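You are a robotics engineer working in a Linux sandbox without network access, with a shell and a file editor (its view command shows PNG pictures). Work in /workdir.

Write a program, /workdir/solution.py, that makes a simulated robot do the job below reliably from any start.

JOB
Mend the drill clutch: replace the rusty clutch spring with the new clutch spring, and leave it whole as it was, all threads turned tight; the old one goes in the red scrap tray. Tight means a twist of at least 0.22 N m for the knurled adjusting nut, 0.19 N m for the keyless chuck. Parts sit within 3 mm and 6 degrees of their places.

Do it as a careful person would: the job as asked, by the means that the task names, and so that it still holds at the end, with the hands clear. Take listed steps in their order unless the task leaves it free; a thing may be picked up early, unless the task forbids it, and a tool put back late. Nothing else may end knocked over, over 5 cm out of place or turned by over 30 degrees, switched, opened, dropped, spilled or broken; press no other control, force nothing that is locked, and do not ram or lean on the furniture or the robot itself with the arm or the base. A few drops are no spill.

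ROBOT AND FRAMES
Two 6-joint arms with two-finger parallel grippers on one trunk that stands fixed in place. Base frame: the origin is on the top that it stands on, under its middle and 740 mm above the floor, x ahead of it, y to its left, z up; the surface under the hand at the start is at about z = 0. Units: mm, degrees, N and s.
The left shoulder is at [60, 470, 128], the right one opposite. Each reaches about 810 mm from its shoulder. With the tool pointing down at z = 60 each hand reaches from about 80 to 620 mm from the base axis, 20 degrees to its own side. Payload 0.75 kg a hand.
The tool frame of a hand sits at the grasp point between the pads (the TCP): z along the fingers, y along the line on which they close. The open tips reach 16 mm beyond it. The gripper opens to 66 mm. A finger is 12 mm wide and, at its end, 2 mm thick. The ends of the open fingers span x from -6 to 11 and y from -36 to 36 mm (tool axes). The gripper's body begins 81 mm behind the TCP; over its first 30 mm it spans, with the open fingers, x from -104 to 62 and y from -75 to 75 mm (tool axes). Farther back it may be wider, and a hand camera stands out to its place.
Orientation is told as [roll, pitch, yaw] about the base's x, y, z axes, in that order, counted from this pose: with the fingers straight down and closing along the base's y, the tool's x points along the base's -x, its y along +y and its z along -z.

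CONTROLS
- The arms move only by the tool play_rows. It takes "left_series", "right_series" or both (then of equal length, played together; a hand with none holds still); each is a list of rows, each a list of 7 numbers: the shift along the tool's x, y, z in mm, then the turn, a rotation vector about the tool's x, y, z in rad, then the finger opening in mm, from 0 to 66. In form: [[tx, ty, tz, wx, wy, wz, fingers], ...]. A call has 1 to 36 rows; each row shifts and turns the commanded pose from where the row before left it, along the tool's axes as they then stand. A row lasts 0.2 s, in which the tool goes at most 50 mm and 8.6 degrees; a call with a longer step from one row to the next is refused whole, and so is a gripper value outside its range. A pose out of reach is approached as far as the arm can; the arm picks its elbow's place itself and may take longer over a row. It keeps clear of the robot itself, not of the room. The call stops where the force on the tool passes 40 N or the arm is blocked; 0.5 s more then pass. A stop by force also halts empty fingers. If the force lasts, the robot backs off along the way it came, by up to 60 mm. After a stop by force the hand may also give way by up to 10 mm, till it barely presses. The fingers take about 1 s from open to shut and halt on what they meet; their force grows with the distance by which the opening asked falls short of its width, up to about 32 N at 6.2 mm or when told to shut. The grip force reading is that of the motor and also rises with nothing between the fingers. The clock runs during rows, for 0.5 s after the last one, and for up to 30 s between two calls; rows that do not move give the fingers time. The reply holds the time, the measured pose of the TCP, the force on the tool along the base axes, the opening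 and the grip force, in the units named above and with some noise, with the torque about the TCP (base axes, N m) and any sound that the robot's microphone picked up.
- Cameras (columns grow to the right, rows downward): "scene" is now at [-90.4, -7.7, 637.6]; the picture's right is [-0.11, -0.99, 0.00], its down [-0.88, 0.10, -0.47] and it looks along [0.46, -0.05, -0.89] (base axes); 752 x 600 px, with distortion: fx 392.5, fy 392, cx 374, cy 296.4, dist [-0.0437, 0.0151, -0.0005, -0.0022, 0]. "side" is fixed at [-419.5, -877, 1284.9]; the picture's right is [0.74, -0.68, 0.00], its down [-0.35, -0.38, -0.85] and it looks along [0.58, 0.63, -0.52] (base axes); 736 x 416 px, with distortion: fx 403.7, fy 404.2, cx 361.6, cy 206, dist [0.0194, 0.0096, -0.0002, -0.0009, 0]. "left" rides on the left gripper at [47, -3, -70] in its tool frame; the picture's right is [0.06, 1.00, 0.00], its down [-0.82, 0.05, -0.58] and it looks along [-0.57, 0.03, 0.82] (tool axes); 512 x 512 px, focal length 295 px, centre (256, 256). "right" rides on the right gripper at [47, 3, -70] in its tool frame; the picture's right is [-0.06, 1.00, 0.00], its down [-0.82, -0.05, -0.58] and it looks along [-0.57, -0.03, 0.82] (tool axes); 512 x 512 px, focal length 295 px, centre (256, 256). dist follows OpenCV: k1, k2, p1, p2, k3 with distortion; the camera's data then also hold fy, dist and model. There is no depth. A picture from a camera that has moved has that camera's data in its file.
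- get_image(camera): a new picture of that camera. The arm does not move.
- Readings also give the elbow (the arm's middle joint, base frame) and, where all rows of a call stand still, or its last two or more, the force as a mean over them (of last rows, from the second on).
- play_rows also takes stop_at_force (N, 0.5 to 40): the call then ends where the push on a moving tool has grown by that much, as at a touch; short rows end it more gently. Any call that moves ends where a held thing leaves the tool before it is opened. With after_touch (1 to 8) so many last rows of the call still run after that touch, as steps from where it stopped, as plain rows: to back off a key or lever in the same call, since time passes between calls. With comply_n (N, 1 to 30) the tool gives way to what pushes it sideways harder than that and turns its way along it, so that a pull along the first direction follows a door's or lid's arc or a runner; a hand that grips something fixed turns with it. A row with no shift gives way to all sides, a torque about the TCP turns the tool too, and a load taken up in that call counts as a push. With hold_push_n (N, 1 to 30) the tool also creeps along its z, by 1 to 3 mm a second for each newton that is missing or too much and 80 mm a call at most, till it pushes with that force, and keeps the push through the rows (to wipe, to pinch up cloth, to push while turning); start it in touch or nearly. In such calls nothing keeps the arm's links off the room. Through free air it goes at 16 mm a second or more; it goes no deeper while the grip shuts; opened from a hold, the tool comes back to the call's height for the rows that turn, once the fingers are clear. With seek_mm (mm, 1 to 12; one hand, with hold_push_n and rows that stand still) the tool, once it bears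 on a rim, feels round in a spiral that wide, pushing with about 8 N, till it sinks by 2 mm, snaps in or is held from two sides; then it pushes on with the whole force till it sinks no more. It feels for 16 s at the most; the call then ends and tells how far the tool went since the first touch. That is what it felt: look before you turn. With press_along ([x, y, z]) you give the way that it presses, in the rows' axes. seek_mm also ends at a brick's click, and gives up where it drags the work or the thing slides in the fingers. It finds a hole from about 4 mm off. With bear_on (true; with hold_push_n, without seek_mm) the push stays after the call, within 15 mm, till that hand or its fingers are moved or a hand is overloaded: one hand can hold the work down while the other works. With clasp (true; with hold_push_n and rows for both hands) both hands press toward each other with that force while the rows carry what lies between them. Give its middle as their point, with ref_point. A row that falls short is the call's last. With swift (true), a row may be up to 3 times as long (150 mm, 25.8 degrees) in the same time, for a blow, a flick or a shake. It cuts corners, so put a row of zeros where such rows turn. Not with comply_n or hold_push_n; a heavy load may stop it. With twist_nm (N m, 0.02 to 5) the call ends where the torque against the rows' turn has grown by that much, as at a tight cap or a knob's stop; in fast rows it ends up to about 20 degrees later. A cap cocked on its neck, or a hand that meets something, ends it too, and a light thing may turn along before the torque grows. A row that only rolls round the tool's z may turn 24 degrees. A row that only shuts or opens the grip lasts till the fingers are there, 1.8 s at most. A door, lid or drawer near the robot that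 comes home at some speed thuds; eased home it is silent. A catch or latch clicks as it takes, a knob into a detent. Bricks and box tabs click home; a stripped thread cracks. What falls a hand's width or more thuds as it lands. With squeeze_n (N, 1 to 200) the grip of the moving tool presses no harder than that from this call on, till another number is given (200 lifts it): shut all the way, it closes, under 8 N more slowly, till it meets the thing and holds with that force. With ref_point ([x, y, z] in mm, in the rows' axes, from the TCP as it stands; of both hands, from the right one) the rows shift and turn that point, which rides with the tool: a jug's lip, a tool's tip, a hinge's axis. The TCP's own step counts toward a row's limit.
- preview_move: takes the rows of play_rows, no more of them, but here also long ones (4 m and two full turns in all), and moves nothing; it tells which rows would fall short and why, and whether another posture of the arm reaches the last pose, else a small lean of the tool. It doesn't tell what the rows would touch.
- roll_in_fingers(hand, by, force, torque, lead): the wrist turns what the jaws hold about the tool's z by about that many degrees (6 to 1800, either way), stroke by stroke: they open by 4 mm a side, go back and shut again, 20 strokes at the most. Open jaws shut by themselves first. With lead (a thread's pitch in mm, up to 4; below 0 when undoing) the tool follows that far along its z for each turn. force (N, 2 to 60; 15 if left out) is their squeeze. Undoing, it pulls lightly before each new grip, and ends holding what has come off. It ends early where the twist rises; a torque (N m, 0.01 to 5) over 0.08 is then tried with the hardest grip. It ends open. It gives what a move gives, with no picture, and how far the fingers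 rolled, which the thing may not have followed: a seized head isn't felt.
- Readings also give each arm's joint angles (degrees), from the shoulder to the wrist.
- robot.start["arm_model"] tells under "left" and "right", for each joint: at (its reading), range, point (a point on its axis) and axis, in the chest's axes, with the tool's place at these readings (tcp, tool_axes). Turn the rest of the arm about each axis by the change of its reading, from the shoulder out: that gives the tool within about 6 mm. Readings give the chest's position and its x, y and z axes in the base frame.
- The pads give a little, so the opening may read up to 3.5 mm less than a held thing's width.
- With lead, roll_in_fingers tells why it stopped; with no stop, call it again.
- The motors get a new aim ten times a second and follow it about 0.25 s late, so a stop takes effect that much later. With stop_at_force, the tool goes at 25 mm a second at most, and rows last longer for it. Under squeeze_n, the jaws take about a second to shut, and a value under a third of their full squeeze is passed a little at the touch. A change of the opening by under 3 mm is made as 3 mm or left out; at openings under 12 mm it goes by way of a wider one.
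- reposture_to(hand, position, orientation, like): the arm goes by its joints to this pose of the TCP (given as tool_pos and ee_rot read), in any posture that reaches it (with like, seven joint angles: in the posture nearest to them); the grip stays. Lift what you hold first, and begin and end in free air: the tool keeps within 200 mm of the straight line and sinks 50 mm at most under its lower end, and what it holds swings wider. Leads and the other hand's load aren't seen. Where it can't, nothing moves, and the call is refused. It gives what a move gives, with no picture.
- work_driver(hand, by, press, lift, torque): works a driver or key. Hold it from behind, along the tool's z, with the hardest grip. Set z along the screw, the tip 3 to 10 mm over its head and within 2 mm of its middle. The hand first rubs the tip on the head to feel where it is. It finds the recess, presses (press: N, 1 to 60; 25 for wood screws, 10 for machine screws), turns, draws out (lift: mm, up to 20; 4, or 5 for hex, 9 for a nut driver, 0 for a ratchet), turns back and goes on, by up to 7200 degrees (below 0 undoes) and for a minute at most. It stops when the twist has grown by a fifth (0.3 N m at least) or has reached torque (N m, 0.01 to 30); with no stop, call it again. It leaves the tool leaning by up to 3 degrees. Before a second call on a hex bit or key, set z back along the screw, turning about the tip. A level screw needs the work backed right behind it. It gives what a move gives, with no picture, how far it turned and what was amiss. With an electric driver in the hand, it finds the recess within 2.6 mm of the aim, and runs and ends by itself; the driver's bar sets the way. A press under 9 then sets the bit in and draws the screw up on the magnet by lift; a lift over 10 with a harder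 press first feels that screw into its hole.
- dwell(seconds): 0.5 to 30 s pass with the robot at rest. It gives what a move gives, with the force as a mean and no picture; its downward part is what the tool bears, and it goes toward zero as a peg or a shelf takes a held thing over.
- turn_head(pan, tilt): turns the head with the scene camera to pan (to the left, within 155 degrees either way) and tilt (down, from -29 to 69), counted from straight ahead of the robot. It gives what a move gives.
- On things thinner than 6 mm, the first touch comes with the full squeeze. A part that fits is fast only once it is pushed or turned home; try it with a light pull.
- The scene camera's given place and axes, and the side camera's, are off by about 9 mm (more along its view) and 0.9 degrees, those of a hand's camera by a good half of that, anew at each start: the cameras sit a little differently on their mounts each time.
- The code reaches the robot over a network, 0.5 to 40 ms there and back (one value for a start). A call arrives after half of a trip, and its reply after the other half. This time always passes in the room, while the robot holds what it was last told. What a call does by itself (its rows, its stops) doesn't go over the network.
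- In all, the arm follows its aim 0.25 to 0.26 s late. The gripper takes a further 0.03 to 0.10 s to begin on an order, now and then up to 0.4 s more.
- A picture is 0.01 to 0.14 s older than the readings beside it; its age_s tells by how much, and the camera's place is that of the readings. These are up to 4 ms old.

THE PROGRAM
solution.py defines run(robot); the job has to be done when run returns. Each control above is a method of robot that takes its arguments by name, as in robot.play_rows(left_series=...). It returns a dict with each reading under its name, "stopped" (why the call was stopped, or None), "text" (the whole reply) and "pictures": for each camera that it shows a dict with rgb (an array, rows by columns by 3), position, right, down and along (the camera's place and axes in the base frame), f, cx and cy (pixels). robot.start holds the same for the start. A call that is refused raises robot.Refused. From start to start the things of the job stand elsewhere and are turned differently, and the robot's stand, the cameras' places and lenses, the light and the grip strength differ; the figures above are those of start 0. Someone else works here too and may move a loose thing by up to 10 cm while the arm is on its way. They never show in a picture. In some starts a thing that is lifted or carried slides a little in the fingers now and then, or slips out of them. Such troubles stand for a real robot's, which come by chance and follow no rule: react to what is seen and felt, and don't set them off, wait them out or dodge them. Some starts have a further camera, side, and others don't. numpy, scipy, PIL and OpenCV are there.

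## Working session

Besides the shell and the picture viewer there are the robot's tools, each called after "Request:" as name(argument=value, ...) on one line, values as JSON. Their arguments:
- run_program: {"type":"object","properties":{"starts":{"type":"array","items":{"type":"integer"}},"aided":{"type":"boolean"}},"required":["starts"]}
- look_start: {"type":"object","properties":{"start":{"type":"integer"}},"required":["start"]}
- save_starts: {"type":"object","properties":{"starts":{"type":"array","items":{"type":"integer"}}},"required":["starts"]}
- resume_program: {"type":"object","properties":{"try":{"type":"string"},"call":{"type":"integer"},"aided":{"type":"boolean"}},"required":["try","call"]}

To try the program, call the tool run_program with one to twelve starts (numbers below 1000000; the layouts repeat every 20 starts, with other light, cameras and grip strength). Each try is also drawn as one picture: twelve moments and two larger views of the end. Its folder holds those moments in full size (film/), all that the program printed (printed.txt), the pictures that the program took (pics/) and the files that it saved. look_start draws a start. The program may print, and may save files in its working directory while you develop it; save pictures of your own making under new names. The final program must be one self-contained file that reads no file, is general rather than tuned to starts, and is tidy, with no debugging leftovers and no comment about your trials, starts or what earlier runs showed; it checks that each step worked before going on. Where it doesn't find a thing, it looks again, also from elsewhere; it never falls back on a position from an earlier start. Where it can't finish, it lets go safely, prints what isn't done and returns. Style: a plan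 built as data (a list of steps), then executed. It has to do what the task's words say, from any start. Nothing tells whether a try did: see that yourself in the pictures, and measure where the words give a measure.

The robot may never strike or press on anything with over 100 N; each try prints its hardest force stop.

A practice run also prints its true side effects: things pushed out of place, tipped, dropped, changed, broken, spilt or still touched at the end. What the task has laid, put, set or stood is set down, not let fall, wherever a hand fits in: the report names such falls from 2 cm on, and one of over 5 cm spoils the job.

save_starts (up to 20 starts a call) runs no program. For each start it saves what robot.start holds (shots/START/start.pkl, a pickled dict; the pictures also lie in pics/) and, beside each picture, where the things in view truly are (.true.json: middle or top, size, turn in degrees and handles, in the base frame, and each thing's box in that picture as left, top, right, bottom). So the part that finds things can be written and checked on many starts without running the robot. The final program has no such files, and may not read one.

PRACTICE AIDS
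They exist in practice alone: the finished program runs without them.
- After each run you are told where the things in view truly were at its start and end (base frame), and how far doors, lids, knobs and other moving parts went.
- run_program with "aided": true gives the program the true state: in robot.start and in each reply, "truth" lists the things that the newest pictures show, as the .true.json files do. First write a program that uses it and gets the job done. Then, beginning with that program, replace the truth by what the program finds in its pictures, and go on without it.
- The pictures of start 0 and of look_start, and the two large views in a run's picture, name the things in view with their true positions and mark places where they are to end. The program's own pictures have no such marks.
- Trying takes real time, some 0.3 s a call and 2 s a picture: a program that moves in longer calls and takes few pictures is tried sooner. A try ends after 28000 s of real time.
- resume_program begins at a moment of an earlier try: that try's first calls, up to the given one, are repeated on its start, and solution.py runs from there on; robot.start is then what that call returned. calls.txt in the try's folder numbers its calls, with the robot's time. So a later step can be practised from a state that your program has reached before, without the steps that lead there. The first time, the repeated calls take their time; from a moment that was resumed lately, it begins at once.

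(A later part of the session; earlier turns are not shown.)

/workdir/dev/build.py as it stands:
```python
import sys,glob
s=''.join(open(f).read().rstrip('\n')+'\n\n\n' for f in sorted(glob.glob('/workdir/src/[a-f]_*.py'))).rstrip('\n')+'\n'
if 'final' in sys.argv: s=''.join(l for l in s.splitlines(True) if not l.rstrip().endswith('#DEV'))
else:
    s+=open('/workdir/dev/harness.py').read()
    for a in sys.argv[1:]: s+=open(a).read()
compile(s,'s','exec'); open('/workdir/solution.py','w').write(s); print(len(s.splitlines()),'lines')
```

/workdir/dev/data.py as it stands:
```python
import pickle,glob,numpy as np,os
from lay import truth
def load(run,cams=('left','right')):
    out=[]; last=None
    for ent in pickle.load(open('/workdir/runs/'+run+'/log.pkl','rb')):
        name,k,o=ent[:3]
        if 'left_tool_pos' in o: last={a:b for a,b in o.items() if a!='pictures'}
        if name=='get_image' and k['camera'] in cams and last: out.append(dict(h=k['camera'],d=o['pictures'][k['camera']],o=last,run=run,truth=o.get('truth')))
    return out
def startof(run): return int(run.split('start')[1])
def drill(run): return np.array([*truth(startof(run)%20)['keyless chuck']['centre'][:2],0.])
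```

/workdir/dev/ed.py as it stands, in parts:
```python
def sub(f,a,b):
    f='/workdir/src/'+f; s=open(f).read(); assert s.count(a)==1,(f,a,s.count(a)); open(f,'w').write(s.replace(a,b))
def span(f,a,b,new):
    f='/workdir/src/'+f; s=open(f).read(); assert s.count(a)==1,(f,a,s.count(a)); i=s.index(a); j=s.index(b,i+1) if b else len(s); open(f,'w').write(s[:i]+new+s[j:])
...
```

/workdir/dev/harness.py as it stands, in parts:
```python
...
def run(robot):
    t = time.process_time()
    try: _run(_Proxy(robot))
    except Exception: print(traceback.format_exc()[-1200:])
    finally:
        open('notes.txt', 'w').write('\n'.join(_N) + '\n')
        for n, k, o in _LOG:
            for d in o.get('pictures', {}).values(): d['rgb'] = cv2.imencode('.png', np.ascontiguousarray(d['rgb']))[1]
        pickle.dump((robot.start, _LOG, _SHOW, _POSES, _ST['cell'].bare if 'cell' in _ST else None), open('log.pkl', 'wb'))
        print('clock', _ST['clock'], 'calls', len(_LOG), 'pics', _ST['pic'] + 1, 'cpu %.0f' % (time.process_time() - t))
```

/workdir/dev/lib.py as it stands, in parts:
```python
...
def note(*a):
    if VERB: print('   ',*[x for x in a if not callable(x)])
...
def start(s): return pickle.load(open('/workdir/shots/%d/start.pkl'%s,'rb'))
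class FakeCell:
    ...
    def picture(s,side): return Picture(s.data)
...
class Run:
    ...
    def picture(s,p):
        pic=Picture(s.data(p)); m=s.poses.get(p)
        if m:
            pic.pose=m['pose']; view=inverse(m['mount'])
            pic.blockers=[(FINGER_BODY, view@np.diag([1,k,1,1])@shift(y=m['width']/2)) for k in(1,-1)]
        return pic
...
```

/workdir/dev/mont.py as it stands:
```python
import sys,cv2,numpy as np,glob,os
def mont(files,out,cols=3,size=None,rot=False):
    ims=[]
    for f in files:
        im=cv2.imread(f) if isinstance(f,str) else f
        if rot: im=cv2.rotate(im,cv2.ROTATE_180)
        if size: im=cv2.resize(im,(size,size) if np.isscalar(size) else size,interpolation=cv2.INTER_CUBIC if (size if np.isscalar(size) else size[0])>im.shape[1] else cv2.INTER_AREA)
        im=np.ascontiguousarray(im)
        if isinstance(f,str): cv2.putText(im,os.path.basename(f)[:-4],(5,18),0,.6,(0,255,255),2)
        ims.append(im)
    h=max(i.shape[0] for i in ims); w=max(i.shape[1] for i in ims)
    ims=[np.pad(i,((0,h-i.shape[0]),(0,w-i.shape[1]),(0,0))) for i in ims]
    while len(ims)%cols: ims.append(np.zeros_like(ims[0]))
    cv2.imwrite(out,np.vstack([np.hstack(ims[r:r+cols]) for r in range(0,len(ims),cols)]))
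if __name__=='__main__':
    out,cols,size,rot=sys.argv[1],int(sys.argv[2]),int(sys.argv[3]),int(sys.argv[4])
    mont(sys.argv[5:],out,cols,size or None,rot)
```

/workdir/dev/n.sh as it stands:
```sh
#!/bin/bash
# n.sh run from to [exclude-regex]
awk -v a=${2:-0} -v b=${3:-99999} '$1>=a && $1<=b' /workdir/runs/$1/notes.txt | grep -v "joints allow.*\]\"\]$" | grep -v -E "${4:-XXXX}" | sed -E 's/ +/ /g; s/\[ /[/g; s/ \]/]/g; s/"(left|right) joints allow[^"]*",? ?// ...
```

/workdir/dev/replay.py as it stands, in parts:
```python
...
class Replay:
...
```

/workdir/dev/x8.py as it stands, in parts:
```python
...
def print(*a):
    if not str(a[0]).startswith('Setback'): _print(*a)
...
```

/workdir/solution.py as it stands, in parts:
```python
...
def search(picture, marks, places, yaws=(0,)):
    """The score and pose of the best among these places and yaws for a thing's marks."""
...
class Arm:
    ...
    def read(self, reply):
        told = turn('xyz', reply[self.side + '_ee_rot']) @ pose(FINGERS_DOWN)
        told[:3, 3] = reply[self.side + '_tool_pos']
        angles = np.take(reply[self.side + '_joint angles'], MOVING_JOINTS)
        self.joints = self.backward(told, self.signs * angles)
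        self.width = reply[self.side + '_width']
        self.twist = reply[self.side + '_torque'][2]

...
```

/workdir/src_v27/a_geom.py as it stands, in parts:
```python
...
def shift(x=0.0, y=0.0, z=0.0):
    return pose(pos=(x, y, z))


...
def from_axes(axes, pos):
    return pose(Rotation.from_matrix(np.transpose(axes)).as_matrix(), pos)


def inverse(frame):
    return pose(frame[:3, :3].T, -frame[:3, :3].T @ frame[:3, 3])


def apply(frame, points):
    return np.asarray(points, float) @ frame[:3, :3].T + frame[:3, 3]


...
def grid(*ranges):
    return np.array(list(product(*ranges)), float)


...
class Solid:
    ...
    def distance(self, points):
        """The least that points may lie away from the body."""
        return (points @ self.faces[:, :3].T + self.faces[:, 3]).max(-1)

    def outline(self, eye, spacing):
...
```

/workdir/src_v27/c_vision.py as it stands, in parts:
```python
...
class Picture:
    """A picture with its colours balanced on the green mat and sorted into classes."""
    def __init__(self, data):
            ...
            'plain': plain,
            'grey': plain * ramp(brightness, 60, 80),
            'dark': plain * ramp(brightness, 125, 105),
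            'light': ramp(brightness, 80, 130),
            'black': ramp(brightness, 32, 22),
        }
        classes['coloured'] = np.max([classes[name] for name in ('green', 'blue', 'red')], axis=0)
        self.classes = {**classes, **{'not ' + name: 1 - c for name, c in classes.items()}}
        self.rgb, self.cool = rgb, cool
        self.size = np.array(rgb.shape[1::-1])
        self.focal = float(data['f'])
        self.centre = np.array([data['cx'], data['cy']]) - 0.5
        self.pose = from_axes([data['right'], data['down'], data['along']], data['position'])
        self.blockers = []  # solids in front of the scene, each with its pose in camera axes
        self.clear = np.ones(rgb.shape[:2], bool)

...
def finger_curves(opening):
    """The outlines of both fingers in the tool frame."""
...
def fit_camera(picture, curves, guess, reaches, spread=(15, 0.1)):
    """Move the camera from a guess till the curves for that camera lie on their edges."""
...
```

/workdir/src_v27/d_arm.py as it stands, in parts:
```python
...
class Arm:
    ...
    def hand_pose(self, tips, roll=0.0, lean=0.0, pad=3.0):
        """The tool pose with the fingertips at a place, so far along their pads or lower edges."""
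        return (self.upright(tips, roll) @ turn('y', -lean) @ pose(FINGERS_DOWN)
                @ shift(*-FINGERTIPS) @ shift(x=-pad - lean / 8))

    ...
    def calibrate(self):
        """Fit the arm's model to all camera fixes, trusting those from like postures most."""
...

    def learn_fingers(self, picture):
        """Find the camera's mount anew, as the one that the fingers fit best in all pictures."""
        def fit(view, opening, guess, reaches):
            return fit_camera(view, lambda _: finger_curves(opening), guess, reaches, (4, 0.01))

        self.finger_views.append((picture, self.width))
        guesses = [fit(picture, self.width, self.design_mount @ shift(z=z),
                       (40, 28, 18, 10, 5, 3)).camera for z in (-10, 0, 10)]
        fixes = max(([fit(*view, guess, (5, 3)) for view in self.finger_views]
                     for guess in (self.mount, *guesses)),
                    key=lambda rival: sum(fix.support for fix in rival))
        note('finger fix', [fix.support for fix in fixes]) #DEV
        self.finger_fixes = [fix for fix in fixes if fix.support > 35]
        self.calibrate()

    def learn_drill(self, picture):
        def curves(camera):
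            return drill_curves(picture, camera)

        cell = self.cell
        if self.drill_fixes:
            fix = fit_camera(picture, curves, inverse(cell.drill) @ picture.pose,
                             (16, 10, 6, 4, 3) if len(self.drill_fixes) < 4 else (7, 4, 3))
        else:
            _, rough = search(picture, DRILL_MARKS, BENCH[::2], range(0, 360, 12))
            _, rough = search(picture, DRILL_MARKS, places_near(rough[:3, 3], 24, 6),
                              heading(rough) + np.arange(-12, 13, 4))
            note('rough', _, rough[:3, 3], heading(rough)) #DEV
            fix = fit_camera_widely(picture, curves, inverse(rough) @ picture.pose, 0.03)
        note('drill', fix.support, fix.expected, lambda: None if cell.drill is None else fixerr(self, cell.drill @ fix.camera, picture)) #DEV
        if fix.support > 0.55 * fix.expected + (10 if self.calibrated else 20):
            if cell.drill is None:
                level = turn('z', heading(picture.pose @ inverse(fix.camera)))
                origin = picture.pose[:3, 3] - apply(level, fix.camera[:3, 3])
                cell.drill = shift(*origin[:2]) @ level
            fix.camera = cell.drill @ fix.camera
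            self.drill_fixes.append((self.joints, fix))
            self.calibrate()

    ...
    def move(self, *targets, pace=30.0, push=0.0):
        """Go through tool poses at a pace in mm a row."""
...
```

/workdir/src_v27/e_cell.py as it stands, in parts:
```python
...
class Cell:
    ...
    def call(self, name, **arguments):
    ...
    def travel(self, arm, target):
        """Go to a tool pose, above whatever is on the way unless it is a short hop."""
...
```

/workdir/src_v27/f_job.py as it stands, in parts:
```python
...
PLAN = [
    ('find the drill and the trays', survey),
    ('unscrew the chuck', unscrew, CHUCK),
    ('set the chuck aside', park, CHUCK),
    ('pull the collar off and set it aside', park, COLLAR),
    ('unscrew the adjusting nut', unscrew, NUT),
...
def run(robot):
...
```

```bash
cd /workdir && cat dev/ed.py && cat > dev/e74.py <<'EOF'
from ed import *
sub(C, """        self.rgb, self.cool = rgb, cool
""", """        self.data, self.rgb, self.cool = data, rgb, cool
""")
span(D, "    def learn_fingers(self, picture):", "    def learn_drill(self, picture):", '''    def learn_fingers(self, picture):
        """Find the camera's mount anew, as the one that the fingers fit best in all pictures."""
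        def fit(view, opening, guesses, reaches):
            return [fit_camera(view, lambda _: finger_curves(opening), guess, reaches, (4, 0.01))
                    for guess in guesses]

        self.finger_views.append((picture.data, self.width))
        guesses = [self.design_mount @ shift(z=z) for z in (-10, 0, 10)]
        guesses = [fix.camera for fix in fit(picture, self.width, guesses, (40, 28, 18, 10, 5, 3))]
        table = [fit(Picture(data), opening, [self.mount, *guesses], (5, 3))
                 for data, opening in self.finger_views]
        fixes = max(zip(*table), key=lambda rival: sum(fix.support for fix in rival))
        note('finger fix', [fix.support for fix in fixes]) #DEV
        self.finger_fixes = [fix for fix in fixes if fix.support > 35]
        self.calibrate()

''')
EOF
cd dev && python3 e74.py && cd .. && grep -n -A3 "def learn_drill" src/d_arm.py | head -12 && sed -i "s/'cpu %.0f' % (time.process_time() - t))/'cpu %.0f' % (time.process_time() - t), 'MB', __import__('resource').getrusage(0).ru_maxrss \/\/ 1024)/" dev/harness.py && python3 dev/build.py && cat dev/replay.py dev/an66.py dev/lib.py
```

```text
def sub(f,a,b):
    f='/workdir/src/'+f; s=open(f).read(); assert s.count(a)==1,(f,a,s.count(a)); open(f,'w').write(s.replace(a,b))
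def span(f,a,b,new):
    f='/workdir/src/'+f; s=open(f).read(); assert s.count(a)==1,(f,a,s.count(a)); i=s.index(a); j=s.index(b,i+1) if b else len(s); open(f,'w').write(s[:i]+new+s[j:])
A,B,C,D,E,F='a_geom.py b_models.py c_vision.py d_arm.py e_cell.py f_job.py'.split()
253:    def learn_drill(self, picture):
254-        def curves(camera):
255-            return drill_curves(picture, camera)
256-
1952 lines
from lib import *
import lib
class Replay:
    class Refused(Exception): pass
    def __init__(s,R,upto): s.R=R; s.start=R.start; s.i=0; s.upto=upto
    def __getattr__(s,name):
        def f(**k):
            if s.i>=s.upto: raise SystemExit
            n,kk,o=s.R.log[s.i]; s.i+=1
            if n!=name: print('diverged',s.i,n,name); raise SystemExit
            if 'pictures' in o: o=dict(o,pictures={c:dict(d,rgb=cv2.imdecode(d['rgb'],1)) for c,d in o['pictures'].items()})
            return o
        return f
if __name__=='__main__':
    lib.VERB=True
    run(Replay(Run(sys.argv[1]),int(sys.argv[2])))
from lib import *
import glob,pickle
from multiprocessing import Pool
def job(name):
    R=Run(name); res=[]
    for side in 'left','right':
        a=Arm(FakeCell(R.start),side); ps=[p for p,m in R.poses.items() if m['side']==side and m['part'] is None][:8]
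        last=[m for p,m in R.poses.items() if m['side']==side][-1]['mount']; t=time.process_time(); hist=[]
        for p in ps:
            a.width=R.poses[p]['width']; a.learn_fingers(Picture(R.data(p))); hist.append(a.mount)
        tip=lambda M: apply(inverse(M),FINGERTIPS)
        res.append((name,side,[np.linalg.norm(tip(M)-tip(last)) for M in hist],[f.support for f in a.finger_fixes],time.process_time()-t))
    return res
if __name__=='__main__':
    names=[f.split('/')[-2] for k in ('043','048','051','052') for f in sorted(glob.glob('/workdir/runs/%s_*/log.pkl'%k))]
    with Pool(2) as P: out=sum(P.map(job,names),[])
    print('cpu',np.mean([o[4] for o in out]),'diff pct',np.percentile([o[2][5] for o in out],[50,90,100]))
    for o in out:
        if o[2][5]>0.7 or max(o[3])<=68: print(o[0],o[1],np.round(o[2],1),o[3])
import sys,pickle,glob,os,time
import numpy as np
np.set_printoptions(precision=2,suppress=True,linewidth=200)
for _f in sorted(glob.glob('/workdir/src/[a-f]_*.py')): exec(compile(open(_f).read(),_f,'exec'))
VERB=False
def note(*a):
    if VERB: print('   ',*[x for x in a if not callable(x)])
from mont import mont
from lay import truth
from data import load
def start(s): return pickle.load(open('/workdir/shots/%d/start.pkl'%s,'rb'))
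class FakeCell:
    def __init__(s,st):
        class R: start=st
        s.robot=R; s.drill=None
    def picture(s,side): return Picture(s.data)
def overlay(pic,sets,k=1,rot=True,crop=None):
    im=cv2.resize((255*np.clip(pic.rgb[:,:,::-1]/255,0,1)**.75).astype(np.uint8),None,fx=k,fy=k,interpolation=cv2.INTER_CUBIC)
    for uv,col in sets:
        for p in uv: cv2.circle(im,tuple(int(v) for v in np.round((p+.5)*k-.5)),1,col,-1)
    if crop is not None:
        c,r=crop; im=cv2.getRectSubPix(im,(2*r,2*r),tuple(float(v*k) for v in c))
    return cv2.rotate(im,cv2.ROTATE_180) if rot else im
def rims(pic,part,T):
    P=np.vstack([circle(r,z,48) for r,z in part.rims]); P=P[~part.body.hides(inverse(T)[:3,3],P,-.7)]
    return pic.project(apply(T,P))
class Run:
    def __init__(s,name):
        s.name=name; d=pickle.load(open('/workdir/runs/%s/log.pkl'%name,'rb')); s.start,s.log,s.show=d[:3]; s.poses=d[3] if len(d)>3 else {}; s.bare=d[4] if len(d)>4 else None
        s.pics=[(i,o['pictures'][k['camera']]) for i,(n,k,o) in enumerate(s.log) if n=='get_image']
    def data(s,p):
        d=dict(s.pics[p][1]); d['rgb']=cv2.imdecode(d['rgb'],1); return d
    def truth(s,p): return {t['name']:t for t in s.log[s.pics[p][0]][2].get('truth',[])}
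    def picture(s,p):
        pic=Picture(s.data(p)); m=s.poses.get(p)
        if m:
            pic.pose=m['pose']; view=inverse(m['mount'])
            pic.blockers=[(FINGER_BODY, view@np.diag([1,k,1,1])@shift(y=m['width']/2)) for k in(1,-1)]
        return pic
PARTS={p.name:p for p in(CHUCK,COLLAR,NUT,OLD_SPRING,NEW_SPRING)}
```

```bash
cd /workdir && python3 - <<'EOF'
import subprocess
open('/tmp/mem.py','w').write('''
import sys; sys.path.insert(0,'/workdir/dev')
from replay import *
import resource
R=Run('053_start1035'); print('base MB',resource.getrusage(0).ru_maxrss//1024)
t=time.process_time()
try: run(Replay(R,10**6))
except SystemExit: pass
print('MB',resource.getrusage(0).ru_maxrss//1024,'cpu',time.process_time()-t)
''')
EOF
python3 /tmp/mem.py; grep -E "finger fix|MISHAP" runs/053_start1033/notes.txt | cut -c1-150; python3 -c "
import cv2,os; print(cv2.getNumThreads(), os.cpu_count())"
```

```text
base MB 111
The new spring is in, the drill is whole and tight, and the old spring is scrapped.
MB 364 cpu 54.309653945
   3.5 c3   p0   finger fix [79]
  15.8 c5   p1   finger fix [78, 42]
  19.3 c7   p2   finger fix [78, 42, 41]
  22.2 c9   p3   finger fix [78, 42, 42, 63]
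  25.1 c11  p4   finger fix [78, 41, 42, 63, 49]
  27.2 c13  p5   finger fix [78, 42, 42, 62, 49, 27]
  32.3 c17  p6   finger fix [77]
  36.1 c19  p7   finger fix [77, 35]
  38.8 c21  p8   finger fix [77, 35, 29]
  42.6 c23  p9   finger fix [77, 35, 29, 82]
  46.0 c25  p10  finger fix [77, 34, 29, 82, 70]
  79.1 c27  p11  finger fix [77, 34, 29, 82, 71, 54]
  85.6 c30  p12  finger fix [77, 34, 29, 82, 71, 54, 74]
 119.1 c33  p13  finger fix [77, 35, 28, 82, 71, 54, 74, 83]
 403.3 c163 p30  MISHAP the fingers missed the rusty spring
 477.7 c188 p37  finger fix [78, 42, 42, 63, 48, 27, 85]
 483.4 c190 p38  finger fix [78, 42, 42, 63, 49, 27, 85, 93]
2 2
```

```bash
cd /workdir && cat dev/m.sh; W=230 bash dev/m.sh 053_start1033 'missed the rusty' 16 14
```

```text
#!/bin/bash
# m.sh run regex-of-mishap before after [exclude]
t=$(grep "MISHAP.*$2" /workdir/runs/$1/notes.txt | head -1 | awk '{print int($1)}')
/workdir/dev/n.sh $1 $((t-$3)) $((t+$4+1)) "drill [0-9]|TEXT|tray|resting|settle${5:+|$5}" | sed -E 's/miss (\[[^]]*\]) \[[^]]*\]/miss \1/'
 387.1 c151 p27 move right 4 [477.8 -300.4 4.2] miss [-2.2 -0.4 1.1]
 389.1 c153 p27 fingers 59.60 59.40 [480.9 -298.7 -0.5]
 390.6 c154 p27 move right 4 [481.1 -298.8 33.2] miss [0.1 -0.1 1.7]
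 390.6 c155 p28 match adjusting nut 0.64 [477.9 -300.4 0.] [476.8 -300.7 0.]
 392.2 c156 p28 fingers 52 52.50 [481.6 -298.8 34.3]
 396.8 c157 p28 move right 19 [280.8 -0.2 197.2] miss [-4. 0.8 0.2]
 400.1 c160 p29 move right 6 [284.6 -0.9 144.9] miss [-0.2 0.1 1.9]
 400.1 c161 p30 match rusty spring 0.43 [283.6 -3.7 140.] [283.6 -3.4 139.9]
 403.3 c163 p30 fingers 0 36.90 [284.3 -1.8 137.8]
 403.3 c163 p30 MISHAP the fingers missed the rusty spring
 405.4 c164 p30 fingers 66.00 66.00 [283.8 -1.7 138.1]
 406.9 c165 p30 fingers 52 51.60 [283.8 -2.1 137.7]
 407.8 c166 p30 move right 1 [285.4 -2.2 145.2] miss [0.6 -1.2 2.2]
 407.8 c167 p31 match rusty spring 0.43 [283.6 -3.7 140.] [283.6 -3.6 140.5]
 413.1 c171 p31 fingers 0 30.90 [284.7 -0.8 143.4]
 416.1 c172 p31 move right 11 [284. -4.3 194.7] miss [0.5 -0.6 -0.3]
 416.1 c173 p32 hold? 0.49
 416.1 c173 p32 hold? 0.48
 416.1 c173 p32 hold rusty spring 0.49 [2.7 0.1 19.4] change [0.5 0.1 0.] -0.00
```

```bash
cd /workdir && cat > /tmp/mem2.py <<'EOF'
import sys; sys.path.insert(0,'/workdir/dev')
from replay import *
import lib, tracemalloc, cProfile, pstats
R=Run(sys.argv[1])
if len(sys.argv)>2:
    tracemalloc.start(); peaks={}
    def wrapf(owner,name):
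        f=getattr(owner,name)
        def g(*a,**k):
            cur=tracemalloc.get_traced_memory()[0]; tracemalloc.reset_peak(); r=f(*a,**k); p=tracemalloc.get_traced_memory()[1]
            peaks[name]=max(peaks.get(name,(0,0)),(p>>20,cur>>20)); return r
        setattr(owner,name,g)
    for n in 'search fit_part fit_camera'.split(): wrapf(lib,n)
    for n in 'room free_spots learn_bench picture'.split(): wrapf(Cell,n)
    wrapf(Picture,'mask')
    try: run(Replay(R,10**6))
    except SystemExit: pass
    print(peaks)
else:
    pr=cProfile.Profile(); pr.enable()
    try: run(Replay(R,10**6))
    except SystemExit: pass
    pr.disable(); pstats.Stats(pr).sort_stats('cumtime').print_stats(22)
EOF
python3 /tmp/mem2.py 053_start1035 m & python3 /tmp/mem2.py 053_start1035 | cut -c1-130 | tail -28; wait; bash dev/n.sh 053_start1033 400 404 "drill|TEXT"
```

```text
   Ordered by: cumulative time
   List reduced from 451 to 22 due to restriction <22>

   ncalls  tottime  percall  cumtime  percall filename:lineno(function)
        1    0.000    0.000   51.604   51.604 /workdir/src/f_job.py:554(run)
       15    0.000    0.000   51.600    3.440 /workdir/src/f_job.py:540(perform)
       73    0.013    0.000   23.344    0.320 /workdir/src/d_arm.py:216(look)
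        4    0.000    0.000   22.632    5.658 /workdir/src/f_job.py:447(put_on)
       10    0.000    0.000   20.209    2.021 /workdir/src/f_job.py:377(fetch)
        4    0.000    0.000   15.248    3.812 /workdir/src/f_job.py:318(pick_up)
   249629   13.431    0.000   13.431    0.000 {method 'reduce' of 'numpy.ufunc' objects}
       21    0.002    0.000   12.374    0.589 /workdir/src/f_job.py:41(see_hold)
        1    0.000    0.000   11.857   11.857 /workdir/src/f_job.py:388(survey)
        2    0.001    0.000   11.791    5.895 /workdir/src/e_cell.py:164(explore)
      146    0.037    0.000   11.399    0.078 /workdir/src/c_vision.py:62(mask)
       18    0.000    0.000   10.669    0.593 /workdir/src/f_job.py:62(check_hold)
       99    0.966    0.010   10.657    0.108 /workdir/src/c_vision.py:221(fit_part)
     1226    0.154    0.000   10.545    0.009 /workdir/src/c_vision.py:69(unblocked)
     9925    7.003    0.001   10.242    0.001 /workdir/src/a_geom.py:141(hides)
     6237    3.569    0.001    7.079    0.001 /workdir/src/a_geom.py:149(distance)
        3    0.000    0.000    6.763    2.254 /workdir/src/f_job.py:420(park)
     1184    0.727    0.001    6.676    0.006 /workdir/src/c_vision.py:113(search)
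       73    0.003    0.000    6.258    0.086 /workdir/src/d_arm.py:253(learn_drill)
        4    0.001    0.000    6.099    1.525 /workdir/src/f_job.py:270(hover)
       13    0.005    0.000    6.012    0.462 /workdir/src/e_cell.py:98(room)
     4221    1.166    0.000    5.910    0.001 /workdir/src/c_vision.py:54(share)


The new spring is in, the drill is whole and tight, and the old spring is scrapped.
{'picture': (66, 34), 'fit_camera': (88, 88), 'mask': (119, 61), 'search': (53, 48), 'learn_bench': (63, 61), 'fit_part': (66, 48), 'free_spots': (54, 10), 'room': (174, 11)}
 400.1 c160 p29 move right 6 [284.6 -0.9 144.9] miss [-0.2 0.1 1.9] [0. 0.1 0.2 -0.1 -0.2 0.2]
 400.1 c161 p30 match rusty spring 0.43 [283.6 -3.7 140.] [283.6 -3.4 139.9]
 401.6 c162 p30 settle right [285.5 -1.1 142.2] miss [0.6 -0.1 -0.8] [-0. 0.1 -0.3 0.2 0.3 -0.1] trim [0. 0. 0.]
 403.3 c163 p30 fingers 0 36.90 [284.3 -1.8 137.8]
 403.3 c163 p30 MISHAP the fingers missed the rusty spring
```

```bash
cd /workdir && cat > dev/an70.py <<'EOF'
import glob,re,sys
rows=[]
for d in sorted(glob.glob('/workdir/runs/0[3-9]*_start*')):
    try: L=open(d+'/notes.txt').read().splitlines()
    except: continue
    src=open(d+'/solution.py').read() if glob.glob(d+'/solution.py') else ''
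    stress='STRESS' in src or len(src.split('# ---- dev harness')[-1])>3900
    ok='The new spring is in' in open(d+'/printed.txt').read()
    step=''
    for i,l in enumerate(L):
        if '=====' in l: step=l.split('===== ')[1]
        if 'MISHAP' in l and 'slipped out' in l and not stress:
            mv=[x for x in L[:i] if ' move ' in x][-1]; p=re.search(r'\[([^]]*)\]',mv).group(1).split()
            f=next((x for x in L[i:] if ' found ' in x),'')
            g=re.search(r'found (.*?) (\d\.\d+) \[([^]]*)\] (\S+)',f)
            print(d.split('/')[-1],'OK ' if ok else 'BAD',step[:22].ljust(22),'at',[round(float(v)) for v in p],'found',g and [round(float(v)) for v in g.group(3).split()],g and g.group(4))
EOF
python3 dev/an70.py
```

```text
045_start51 BAD put the nut on         at [298, 415, 64] found None None
```

```bash
cd /workdir && wc -c dev/harness.py; for d in runs/052_start1030 runs/045_start51 runs/050_start4 runs/043_start*; do python3 -c "
import sys
s=open('$d/solution.py').read().split('# ---- dev harness')[-1]; print('$d',len(s), s.count('def run'))"; done | head -5; ls runs | cut -c1-3 | uniq -c | tail -25 | tr '\n' ';'; grep -l "slipped out" runs/*/printed.txt | cut -d/ -f2 | tr '\n' ' '
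```

```text
2761 dev/harness.py
runs/052_start1030 2680 1
runs/045_start51 2944 1
runs/050_start4 4293 1
runs/043_start43 2944 1
runs/043_start45 2944 1
     12 025;      8 026;      4 027;      4 028;      6 029;      1 030;      1 031;      4 032;     12 033;      3 034;      2 039;     10 040;     10 041;      6 042;      6 043;      8 044;      6 045;      6 046;      4 047;     12 048;      8 049;      8 050;     12 051;     12 052;     12 053;045_start51 Exception ignored on flushing sys.stdout:
BrokenPipeError: [Errno 32] Broken pipe
Exception ignored on flushing sys.stdout:
BrokenPipeError: [Errno 32] Broken pipe
Exception ignored on flushing sys.stdout:
BrokenPipeError: [Errno 32] Broken pipe
Exception ignored on flushing sys.stdout:
BrokenPipeError: [Errno 32] Broken pipe
```

```bash
cd /workdir && cat runs/0[3-5]*/printed.txt | grep Setback | cut -c1-110 | sed -E 's/[0-9]+(\.[0-9]+)?/N/g' | sort | uniq -c | sort -rn | head -24
```

```text
     69 Setback: test drop.
     42 Setback: reposture_to was refused: it found no way there; nothing moved.
     24 Setback: the adjusting nut did not find its place on the spindle.
     21 Setback: the adjusting nut is no longer where it was.
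     17 Setback: the left arm was stopped: stopped in row N (left hand): the held thing left the tool; the commanded p
      8 Setback: the hands find no room at the chuck.
      8 Setback: the hands find no room at the adjusting nut.
      7 Setback: the left arm does not reach [N. N. N.].
      7 Setback: the chuck is no longer where it was.
      7 Setback: the adjusting nut does not lie in its place on the spindle.
      6 Setback: the right arm was stopped: stopped in row N (right hand): the held thing left the tool; the commanded
      6 Setback: the hands find no room at the rusty spring.
      6 Setback: the hands find no room at the new spring.
      5 Setback: the left arm was stopped: out of reach.
      4 Setback: the new spring is not seen on the spindle.
      4 Setback: the fingers slid off the adjusting nut.
      4 Setback: the collar is no longer where it was.
      4 Setback: the chuck is not seen upright in the fingers.
      3 Setback: the left arm was stopped: stopped in row N (left hand): the force on the tool passed its limit at N 
      3 Setback: the fingers missed the new spring.
      2 Setback: the rusty spring slid in the fingers.
      2 Setback: the right arm was stopped: out of reach.
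      2 Setback: the place for the adjusting nut is no longer free.
      2 Setback: the new spring is no longer where it was.
```

```bash
cd /workdir && cat > dev/an70.py <<'EOF'
import glob,re,sys,pickle
import numpy as np
for d in sorted(glob.glob('/workdir/runs/0[3-9]*_start*')):
    try: L=open(d+'/notes.txt').read().splitlines()
    except: continue
    P=open(d+'/printed.txt').read()
    if 'test drop' in P: continue
    ok='The new spring is in' in P
    step=''; ax=None
    for i,l in enumerate(L):
        if '=====' in l: step=l.split('===== ')[1]
        if ax is None and ' match chuck' in l: ax=np.array(re.search(r'\[([^]]*)\]',l).group(1).split(),float)[:2]
        if 'MISHAP' in l and ('left the tool' in l or 'slipped out' in l):
            mv=[x for x in L[:i] if ' move ' in x][-1]; p=np.array(re.search(r'\[([^]]*)\]',mv).group(1).split(),float)
            g0=[x for x in L[:i] if ' fingers 0 ' in x][-1]; q=np.array(re.search(r'\[([^]]*)\]',g0).group(1).split(),float)
            f=next((x for x in L[i:] if ' found ' in x),'')
            g=re.search(r'found (.*?) (\d\.\d+) \[([^]]*)\] (\S+)',f)
            fp=g and np.array(g.group(3).split(),float)
            print(d.split('/')[-1].replace('start',''),'OK ' if ok else 'BAD',step[:20].ljust(20),'dt',round(float(l.split()[0])-float(g0.split()[0])),'grip z',round(q[2]),'ax',ax.round().astype(int),'at',(p-np.r_[ax,0]).round().astype(int),'found',g and (fp-np.r_[ax,0]).round().astype(int),g and round(float(g.group(4))))
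EOF
python3 dev/an70.py
```

```text
043_43 OK  put the chuck on     dt 4 grip z 13 ax [174 -47] at [-173 -161  202] found [-206 -199   21] 90
043_45 OK  unscrew the adjustin dt 4 grip z 170 ax [182  92] at [  0   0 193] found [-62 180   6] 180
043_45 OK  unscrew the adjustin dt 4 grip z 171 ax [182  92] at [  0   0 195] found [-62 180   6] 180
043_48 OK  put the nut on       dt 5 grip z 16 ax [ 291 -103] at [ 196 -191   49] found [ 189 -196   20] 90
043_51 BAD set the nut aside    dt 2 grip z 2 ax [170  95] at [ 99 413  36] found [ 97 414   6] 0
045_45 OK  put the nut on       dt 4 grip z 6 ax [183  92] at [-64 149 103] found [-62 149   6] 0
045_51 BAD put the new spring o dt 4 grip z 8 ax [170  96] at [ 22 192 142] found [ 24 192  12] 0
045_51 BAD put the nut on       dt 2 grip z 9 ax [170  96] at [-22 685  40] found [-22 684   6] 0
045_51 BAD put the nut on       dt 36 grip z 1 ax [170  96] at [-78 685  44] found [-77 680   6] 0
045_51 BAD put the nut on       dt 29 grip z 10 ax [170  96] at [128 319  64] found None None
045_65 OK  set the nut aside    dt 1 grip z 16 ax [182  91] at [ 10 148  49] found [  4 146  20] 90
045_71 OK  unscrew the adjustin dt 4 grip z 170 ax [171  96] at [  0   0 195] found [126 471   6] 180
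045_71 OK  set the nut aside    dt 4 grip z 5 ax [171  96] at [142 245 104] found [134 252   6] 0
045_71 OK  put the nut on       dt 2 grip z 5 ax [171  96] at [138 250  36] found [136 250   6] 0
045_71 OK  put the nut on       dt 4 grip z 5 ax [171  96] at [126 143  40] found [126 146   6] 0
046_51 OK  set the nut aside    dt 2 grip z 11 ax [171  96] at [124 225  43] found [140 255   6] 0
046_71 OK  set the nut aside    dt 4 grip z 6 ax [171  96] at [127 470 102] found [134 468   6] 0
048_1004 OK  set the nut aside    dt 7 grip z 171 ax [284  -2] at [ 112 -131  193] found [ 16 -93   6] 0
048_1007 OK  set the chuck aside  dt 7 grip z 193 ax [194  51] at [-139  121  196] found [-173   88   21] 90
048_1010 BAD set the nut aside    dt 7 grip z 170 ax [240  49] at [112 187 194] found [ 75 162  10] 0
049_3 OK  drop chuck           dt 5 grip z 28 ax [174 -47] at [-254  -71  166] found [-223  -91   21] 90
049_4 OK  drop chuck           dt 4 grip z 25 ax [284  -1] at [-216  177  112] found [-215  213   21] 90
049_4 OK  drop nut             dt 2 grip z 1 ax [284  -1] at [-165 -149   26] found [-169 -150    6] 0
049_7 OK  drop chuck           dt 6 grip z 193 ax [194  52] at [-60  61 194] found [-11 102  21] 90
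050_2 OK  drop rusty           dt 14 grip z 8 ax [164 109] at [-164  102    1] found [-162  101   16] 90
050_4 OK  drop chuck           dt 5 grip z 19 ax [284  -2] at [ -80 -220  193] found [-188 -128   21] 90
050_4 OK  drop rusty           dt 2 grip z 4 ax [284  -2] at [ -39 -114   27] found [ -37 -117    8] 0
051_1013 BAD set the nut aside    dt 7 grip z 172 ax [284  -4] at [ 99 -93 196] found [137 -36  30] 90
051_1020 OK  unscrew the adjustin dt 3 grip z 173 ax [235  -1] at [  0   0 180] found [-87 151  12] 0
052_1013 OK  put the chuck on     dt 4 grip z 13 ax [284  -4] at [-163 -182  170] found [-167 -182   32] 0
052_1030 BAD set the chuck aside  dt 7 grip z 194 ax [237  49] at [-110   59  196] found [-112  -27   21] 90
```

```bash
cd /workdir && cat > dev/e75.py <<'EOF'
from ed import *
sub(A, """        return (points @ self.faces[:, :3].T + self.faces[:, 3]).max(-1)
""", """        points = np.insert(np.float32(points), 3, 1, axis=-1)
        return (points @ np.float32(self.faces.T)).max(-1)
""")
EOF
cd dev && python3 e75.py && cd .. && cat dev/x7.py | head -30; cat dev/x8.py; python3 - <<'EOF'
import cv2
a=cv2.imread('/workdir/start0/pics/000_side.png'); print(a.shape)
b=cv2.imread('/workdir/start0/pics/000_scene.png'); print(b.shape)
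cv2.imwrite('/tmp/a.png',cv2.resize(a[60:330,150:600],None,fx=2.5,fy=2.5,interpolation=cv2.INTER_CUBIC))
EOF
```

```text
def probe(cell, part):
    screw_on(cell, part)
    arm = cell.worker
    regrip(cell, arm, part, 0)
    out = []
    for _ in range(28):
        turn_part(cell, arm, part, 1.5); out.append(round(arm.twist, 2))
    print(part.name, 'undoing', out)
    print('again', tighten(cell, arm, part, 120), round(arm.twist, 2))
    arm.fingers(part.opening); arm.roll_to(0)
PLAN[9] = PLAN[9][0], probe, NUT
PLAN[13] = PLAN[13][0], probe, CHUCK

def _drop(cell, part, count):
    rng = np.random.default_rng(int(abs(cell.axis(0)[0] * 1000)) + 7 * count + len(part.name))
    def carry_and_drop(cell):
        arm = fetch(cell, part)
        for _ in range(200):
            if count % 2: spot = apply(cell.places[TRAYS[rng.integers(2)]], rng.uniform(-75, 75, 3) * [1, 1, 0])
            else: spot = apply(turn('z', rng.uniform(0, 360)), [rng.uniform(80, 200), 0, 0]) + cell.axis(0)
            T = arm.carry_pose(arm.upright(at_height(spot, cell.top + 12), rng.uniform(-30, 30)))
            if arm.can_take(T) and cell.room([T], part)[0] > 1.5 and apart(spot, cell.axis(0)) > 70: break
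        cell.travel(arm, T)
        arm.fingers(WIDE_OPEN); cell.call('dwell', seconds=2); note('DROP', part.name, spot)
        recover(cell)
    perform(cell, carry_and_drop)
    t = _ST['clock']; n = sum('MISHAP' in l for l in _N)
    try: perform(cell, park, part); ok = 'ok'
    except Failure as f: ok = 'FAILED'
    note('RESULT', part.name, ok, round(_ST['clock'] - t), sum('MISHAP' in l for l in _N) - n)
    if ok != 'ok':
        _print(part.name, count, 'FAILED'); recover(cell)
        if cell.holder(part): raise Failure('stuck')
        cell.places.pop(part, None)
    return ok == 'ok'
_print = print
def print(*a):
    if not str(a[0]).startswith('Setback'): _print(*a)
def drops(cell, part, n):
    for count in range(n):
        if not _drop(cell, part, count): break
PLAN[:] = [PLAN[0], PLAN[1], ('drop chuck', drops, CHUCK, 3), ('drop collar', drops, COLLAR, 3), PLAN[4], ('drop nut', drops, NUT, 4), ('drop rusty', drops, OLD_SPRING, 3), PLAN[-1]]
(416, 736, 3)
(600, 752, 3)
```

View /tmp/a.png

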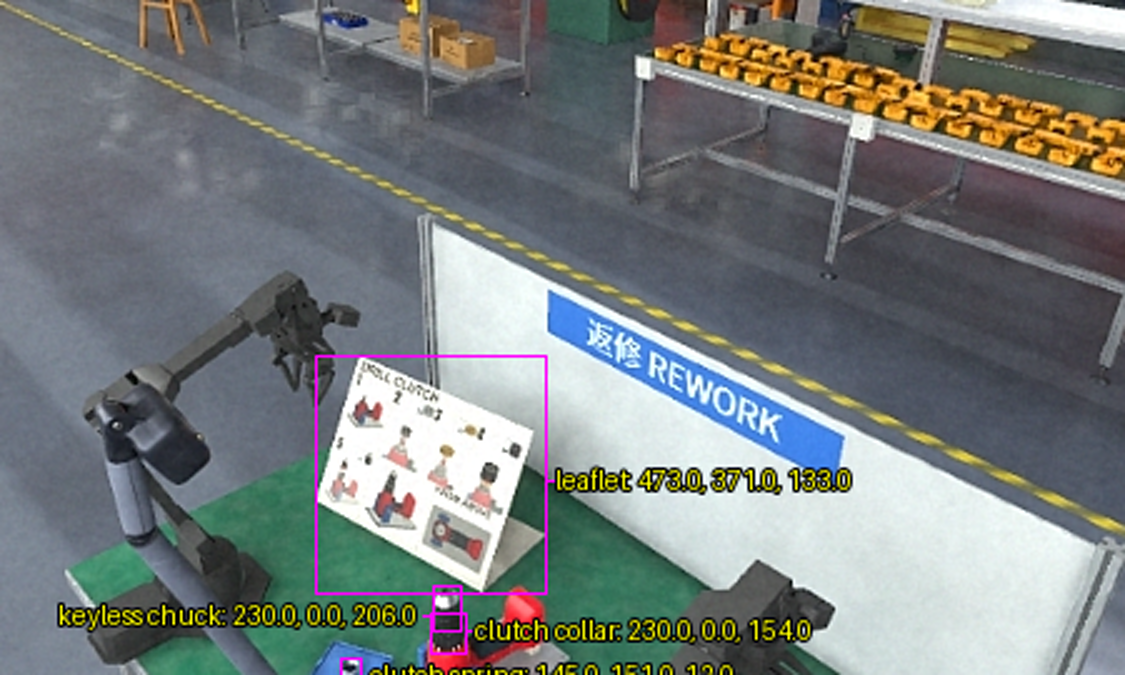

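```bash
cd /workdir && cat > dev/x9.py <<'EOF'

def portrait(cell):
    arm, other = cell.arms
    out = []
    for roll in (0, 45, 90, 135, 165, -45, -90, -135):
        cell.travel(arm, arm.hand_pose(np.array([250., 130, 270]), roll, 0))
        r = cell.call('get_image', camera='scene')
        out.append((arm.tool, r['pictures']['scene'].copy()))
    tool = other.hand_pose(np.array([250., -170, 420]), 0, 100)
    try:
        other.move(other.hand_pose(np.array([250., -200, 380]), 0, 60))
        other.move(other.hand_pose(np.array([250., -200, 380]), 0, 120))
    except Mishap as m: print(m)
    for roll in (0, 45, 90, 135, 165, -45, -90, -135):
        cell.travel(arm, arm.hand_pose(np.array([170., 110, 270]), roll, 0))
        r = cell.call('get_image', camera='right')
        d = r['pictures']['right'].copy(); d['pose'] = other.tool @ other.mount
        out.append((arm.tool, d))
    pickle.dump(out, open('portrait.pkl', 'wb'))
PLAN[:] = [PLAN[0], ('portrait', portrait), PLAN[-1]]
EOF
python3 dev/build.py dev/x9.py
```

```text
1973 lines
```

Request:
run_program(starts=[1], aided=true)

```text
start 1: the program ran to its end; ended at 111 s after 66 calls; force stops 0; side effects: none; picture: runs/054_start1/film.png
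truly, at the start (base frame, mm): clutch spring middle [220.0, 87.0, 12.0], turned -72.0 degrees; clutch collar middle [280.0, -100.0, 154.0], turned -90.0 degrees; keyless chuck middle [280.0, -100.0, 206.0], turned -90.0 degrees; red scrap tray top [290.0, -300.0, 4.0], turned -90.0 degrees; scrap tray middle [290.0, -300.0, 13.0], turned -90.0 degrees
truly, at the end (base frame, mm): clutch spring middle [220.0, 87.0, 12.0], turned -72.0 degrees; clutch collar middle [280.0, -100.0, 154.0], turned -90.0 degrees; keyless chuck middle [280.0, -100.0, 206.0], turned -90.0 degrees; red scrap tray top [290.0, -300.0, 4.0], turned -90.0 degrees; scrap tray middle [290.0, -300.0, 13.0], turned -90.0 degrees
The new spring is in, the drill is whole and tight, and the old spring is scrapped.
clock 111.3 calls 66 pics 28 cpu 9 MB 236
```

```bash
cd /workdir/dev && cat mont.py; cat > an71.py <<'EOF'
from lib import *
out=pickle.load(open('/workdir/runs/054_start1/portrait.pkl','rb'))
ims=[]
for i,(tool,d) in enumerate(out):
    rgb=d['rgb']
    if rgb.ndim<3: rgb=cv2.imdecode(rgb,1)
    P=d.get('pose',from_axes([d['right'],d['down'],d['along']],d['position']))
    box=apply(inverse(P)@tool,np.r_[grid([-104,62],[-75,75],[-81,-111]),[[0,0,16],[0,0,-81]]])
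    uv=box[:,:2]/box[:,2:]*d['f']+[d['cx'],d['cy']]
    im=(255*(rgb[:,:,::-1]/255.)**.6).astype(np.uint8).copy()
    for a in range(8):
        for b in range(a):
            if bin(a^b).count('1')==1: cv2.line(im,tuple(uv[a].astype(int)),tuple(uv[b].astype(int)),(0,0,255),1)
    cv2.line(im,tuple(uv[8].astype(int)),tuple(uv[9].astype(int)),(0,255,255),1)
    ims.append(cv2.getRectSubPix(im,(360,360),tuple(map(float,uv[9]))))
cv2.imwrite('/tmp/a.png',np.vstack([np.hstack(ims[i:i+4]) for i in range(0,16,4)]))
EOF
python3 an71.py
```

```text
import sys,cv2,numpy as np,glob,os
def mont(files,out,cols=3,size=None,rot=False):
    ims=[]
    for f in files:
        im=cv2.imread(f) if isinstance(f,str) else f
        if rot: im=cv2.rotate(im,cv2.ROTATE_180)
        if size: im=cv2.resize(im,(size,size) if np.isscalar(size) else size,interpolation=cv2.INTER_CUBIC if (size if np.isscalar(size) else size[0])>im.shape[1] else cv2.INTER_AREA)
        im=np.ascontiguousarray(im)
        if isinstance(f,str): cv2.putText(im,os.path.basename(f)[:-4],(5,18),0,.6,(0,255,255),2)
        ims.append(im)
    h=max(i.shape[0] for i in ims); w=max(i.shape[1] for i in ims)
    ims=[np.pad(i,((0,h-i.shape[0]),(0,w-i.shape[1]),(0,0))) for i in ims]
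    while len(ims)%cols: ims.append(np.zeros_like(ims[0]))
    cv2.imwrite(out,np.vstack([np.hstack(ims[r:r+cols]) for r in range(0,len(ims),cols)]))
if __name__=='__main__':
    out,cols,size,rot=sys.argv[1],int(sys.argv[2]),int(sys.argv[3]),int(sys.argv[4])
    mont(sys.argv[5:],out,cols,size or None,rot)
```

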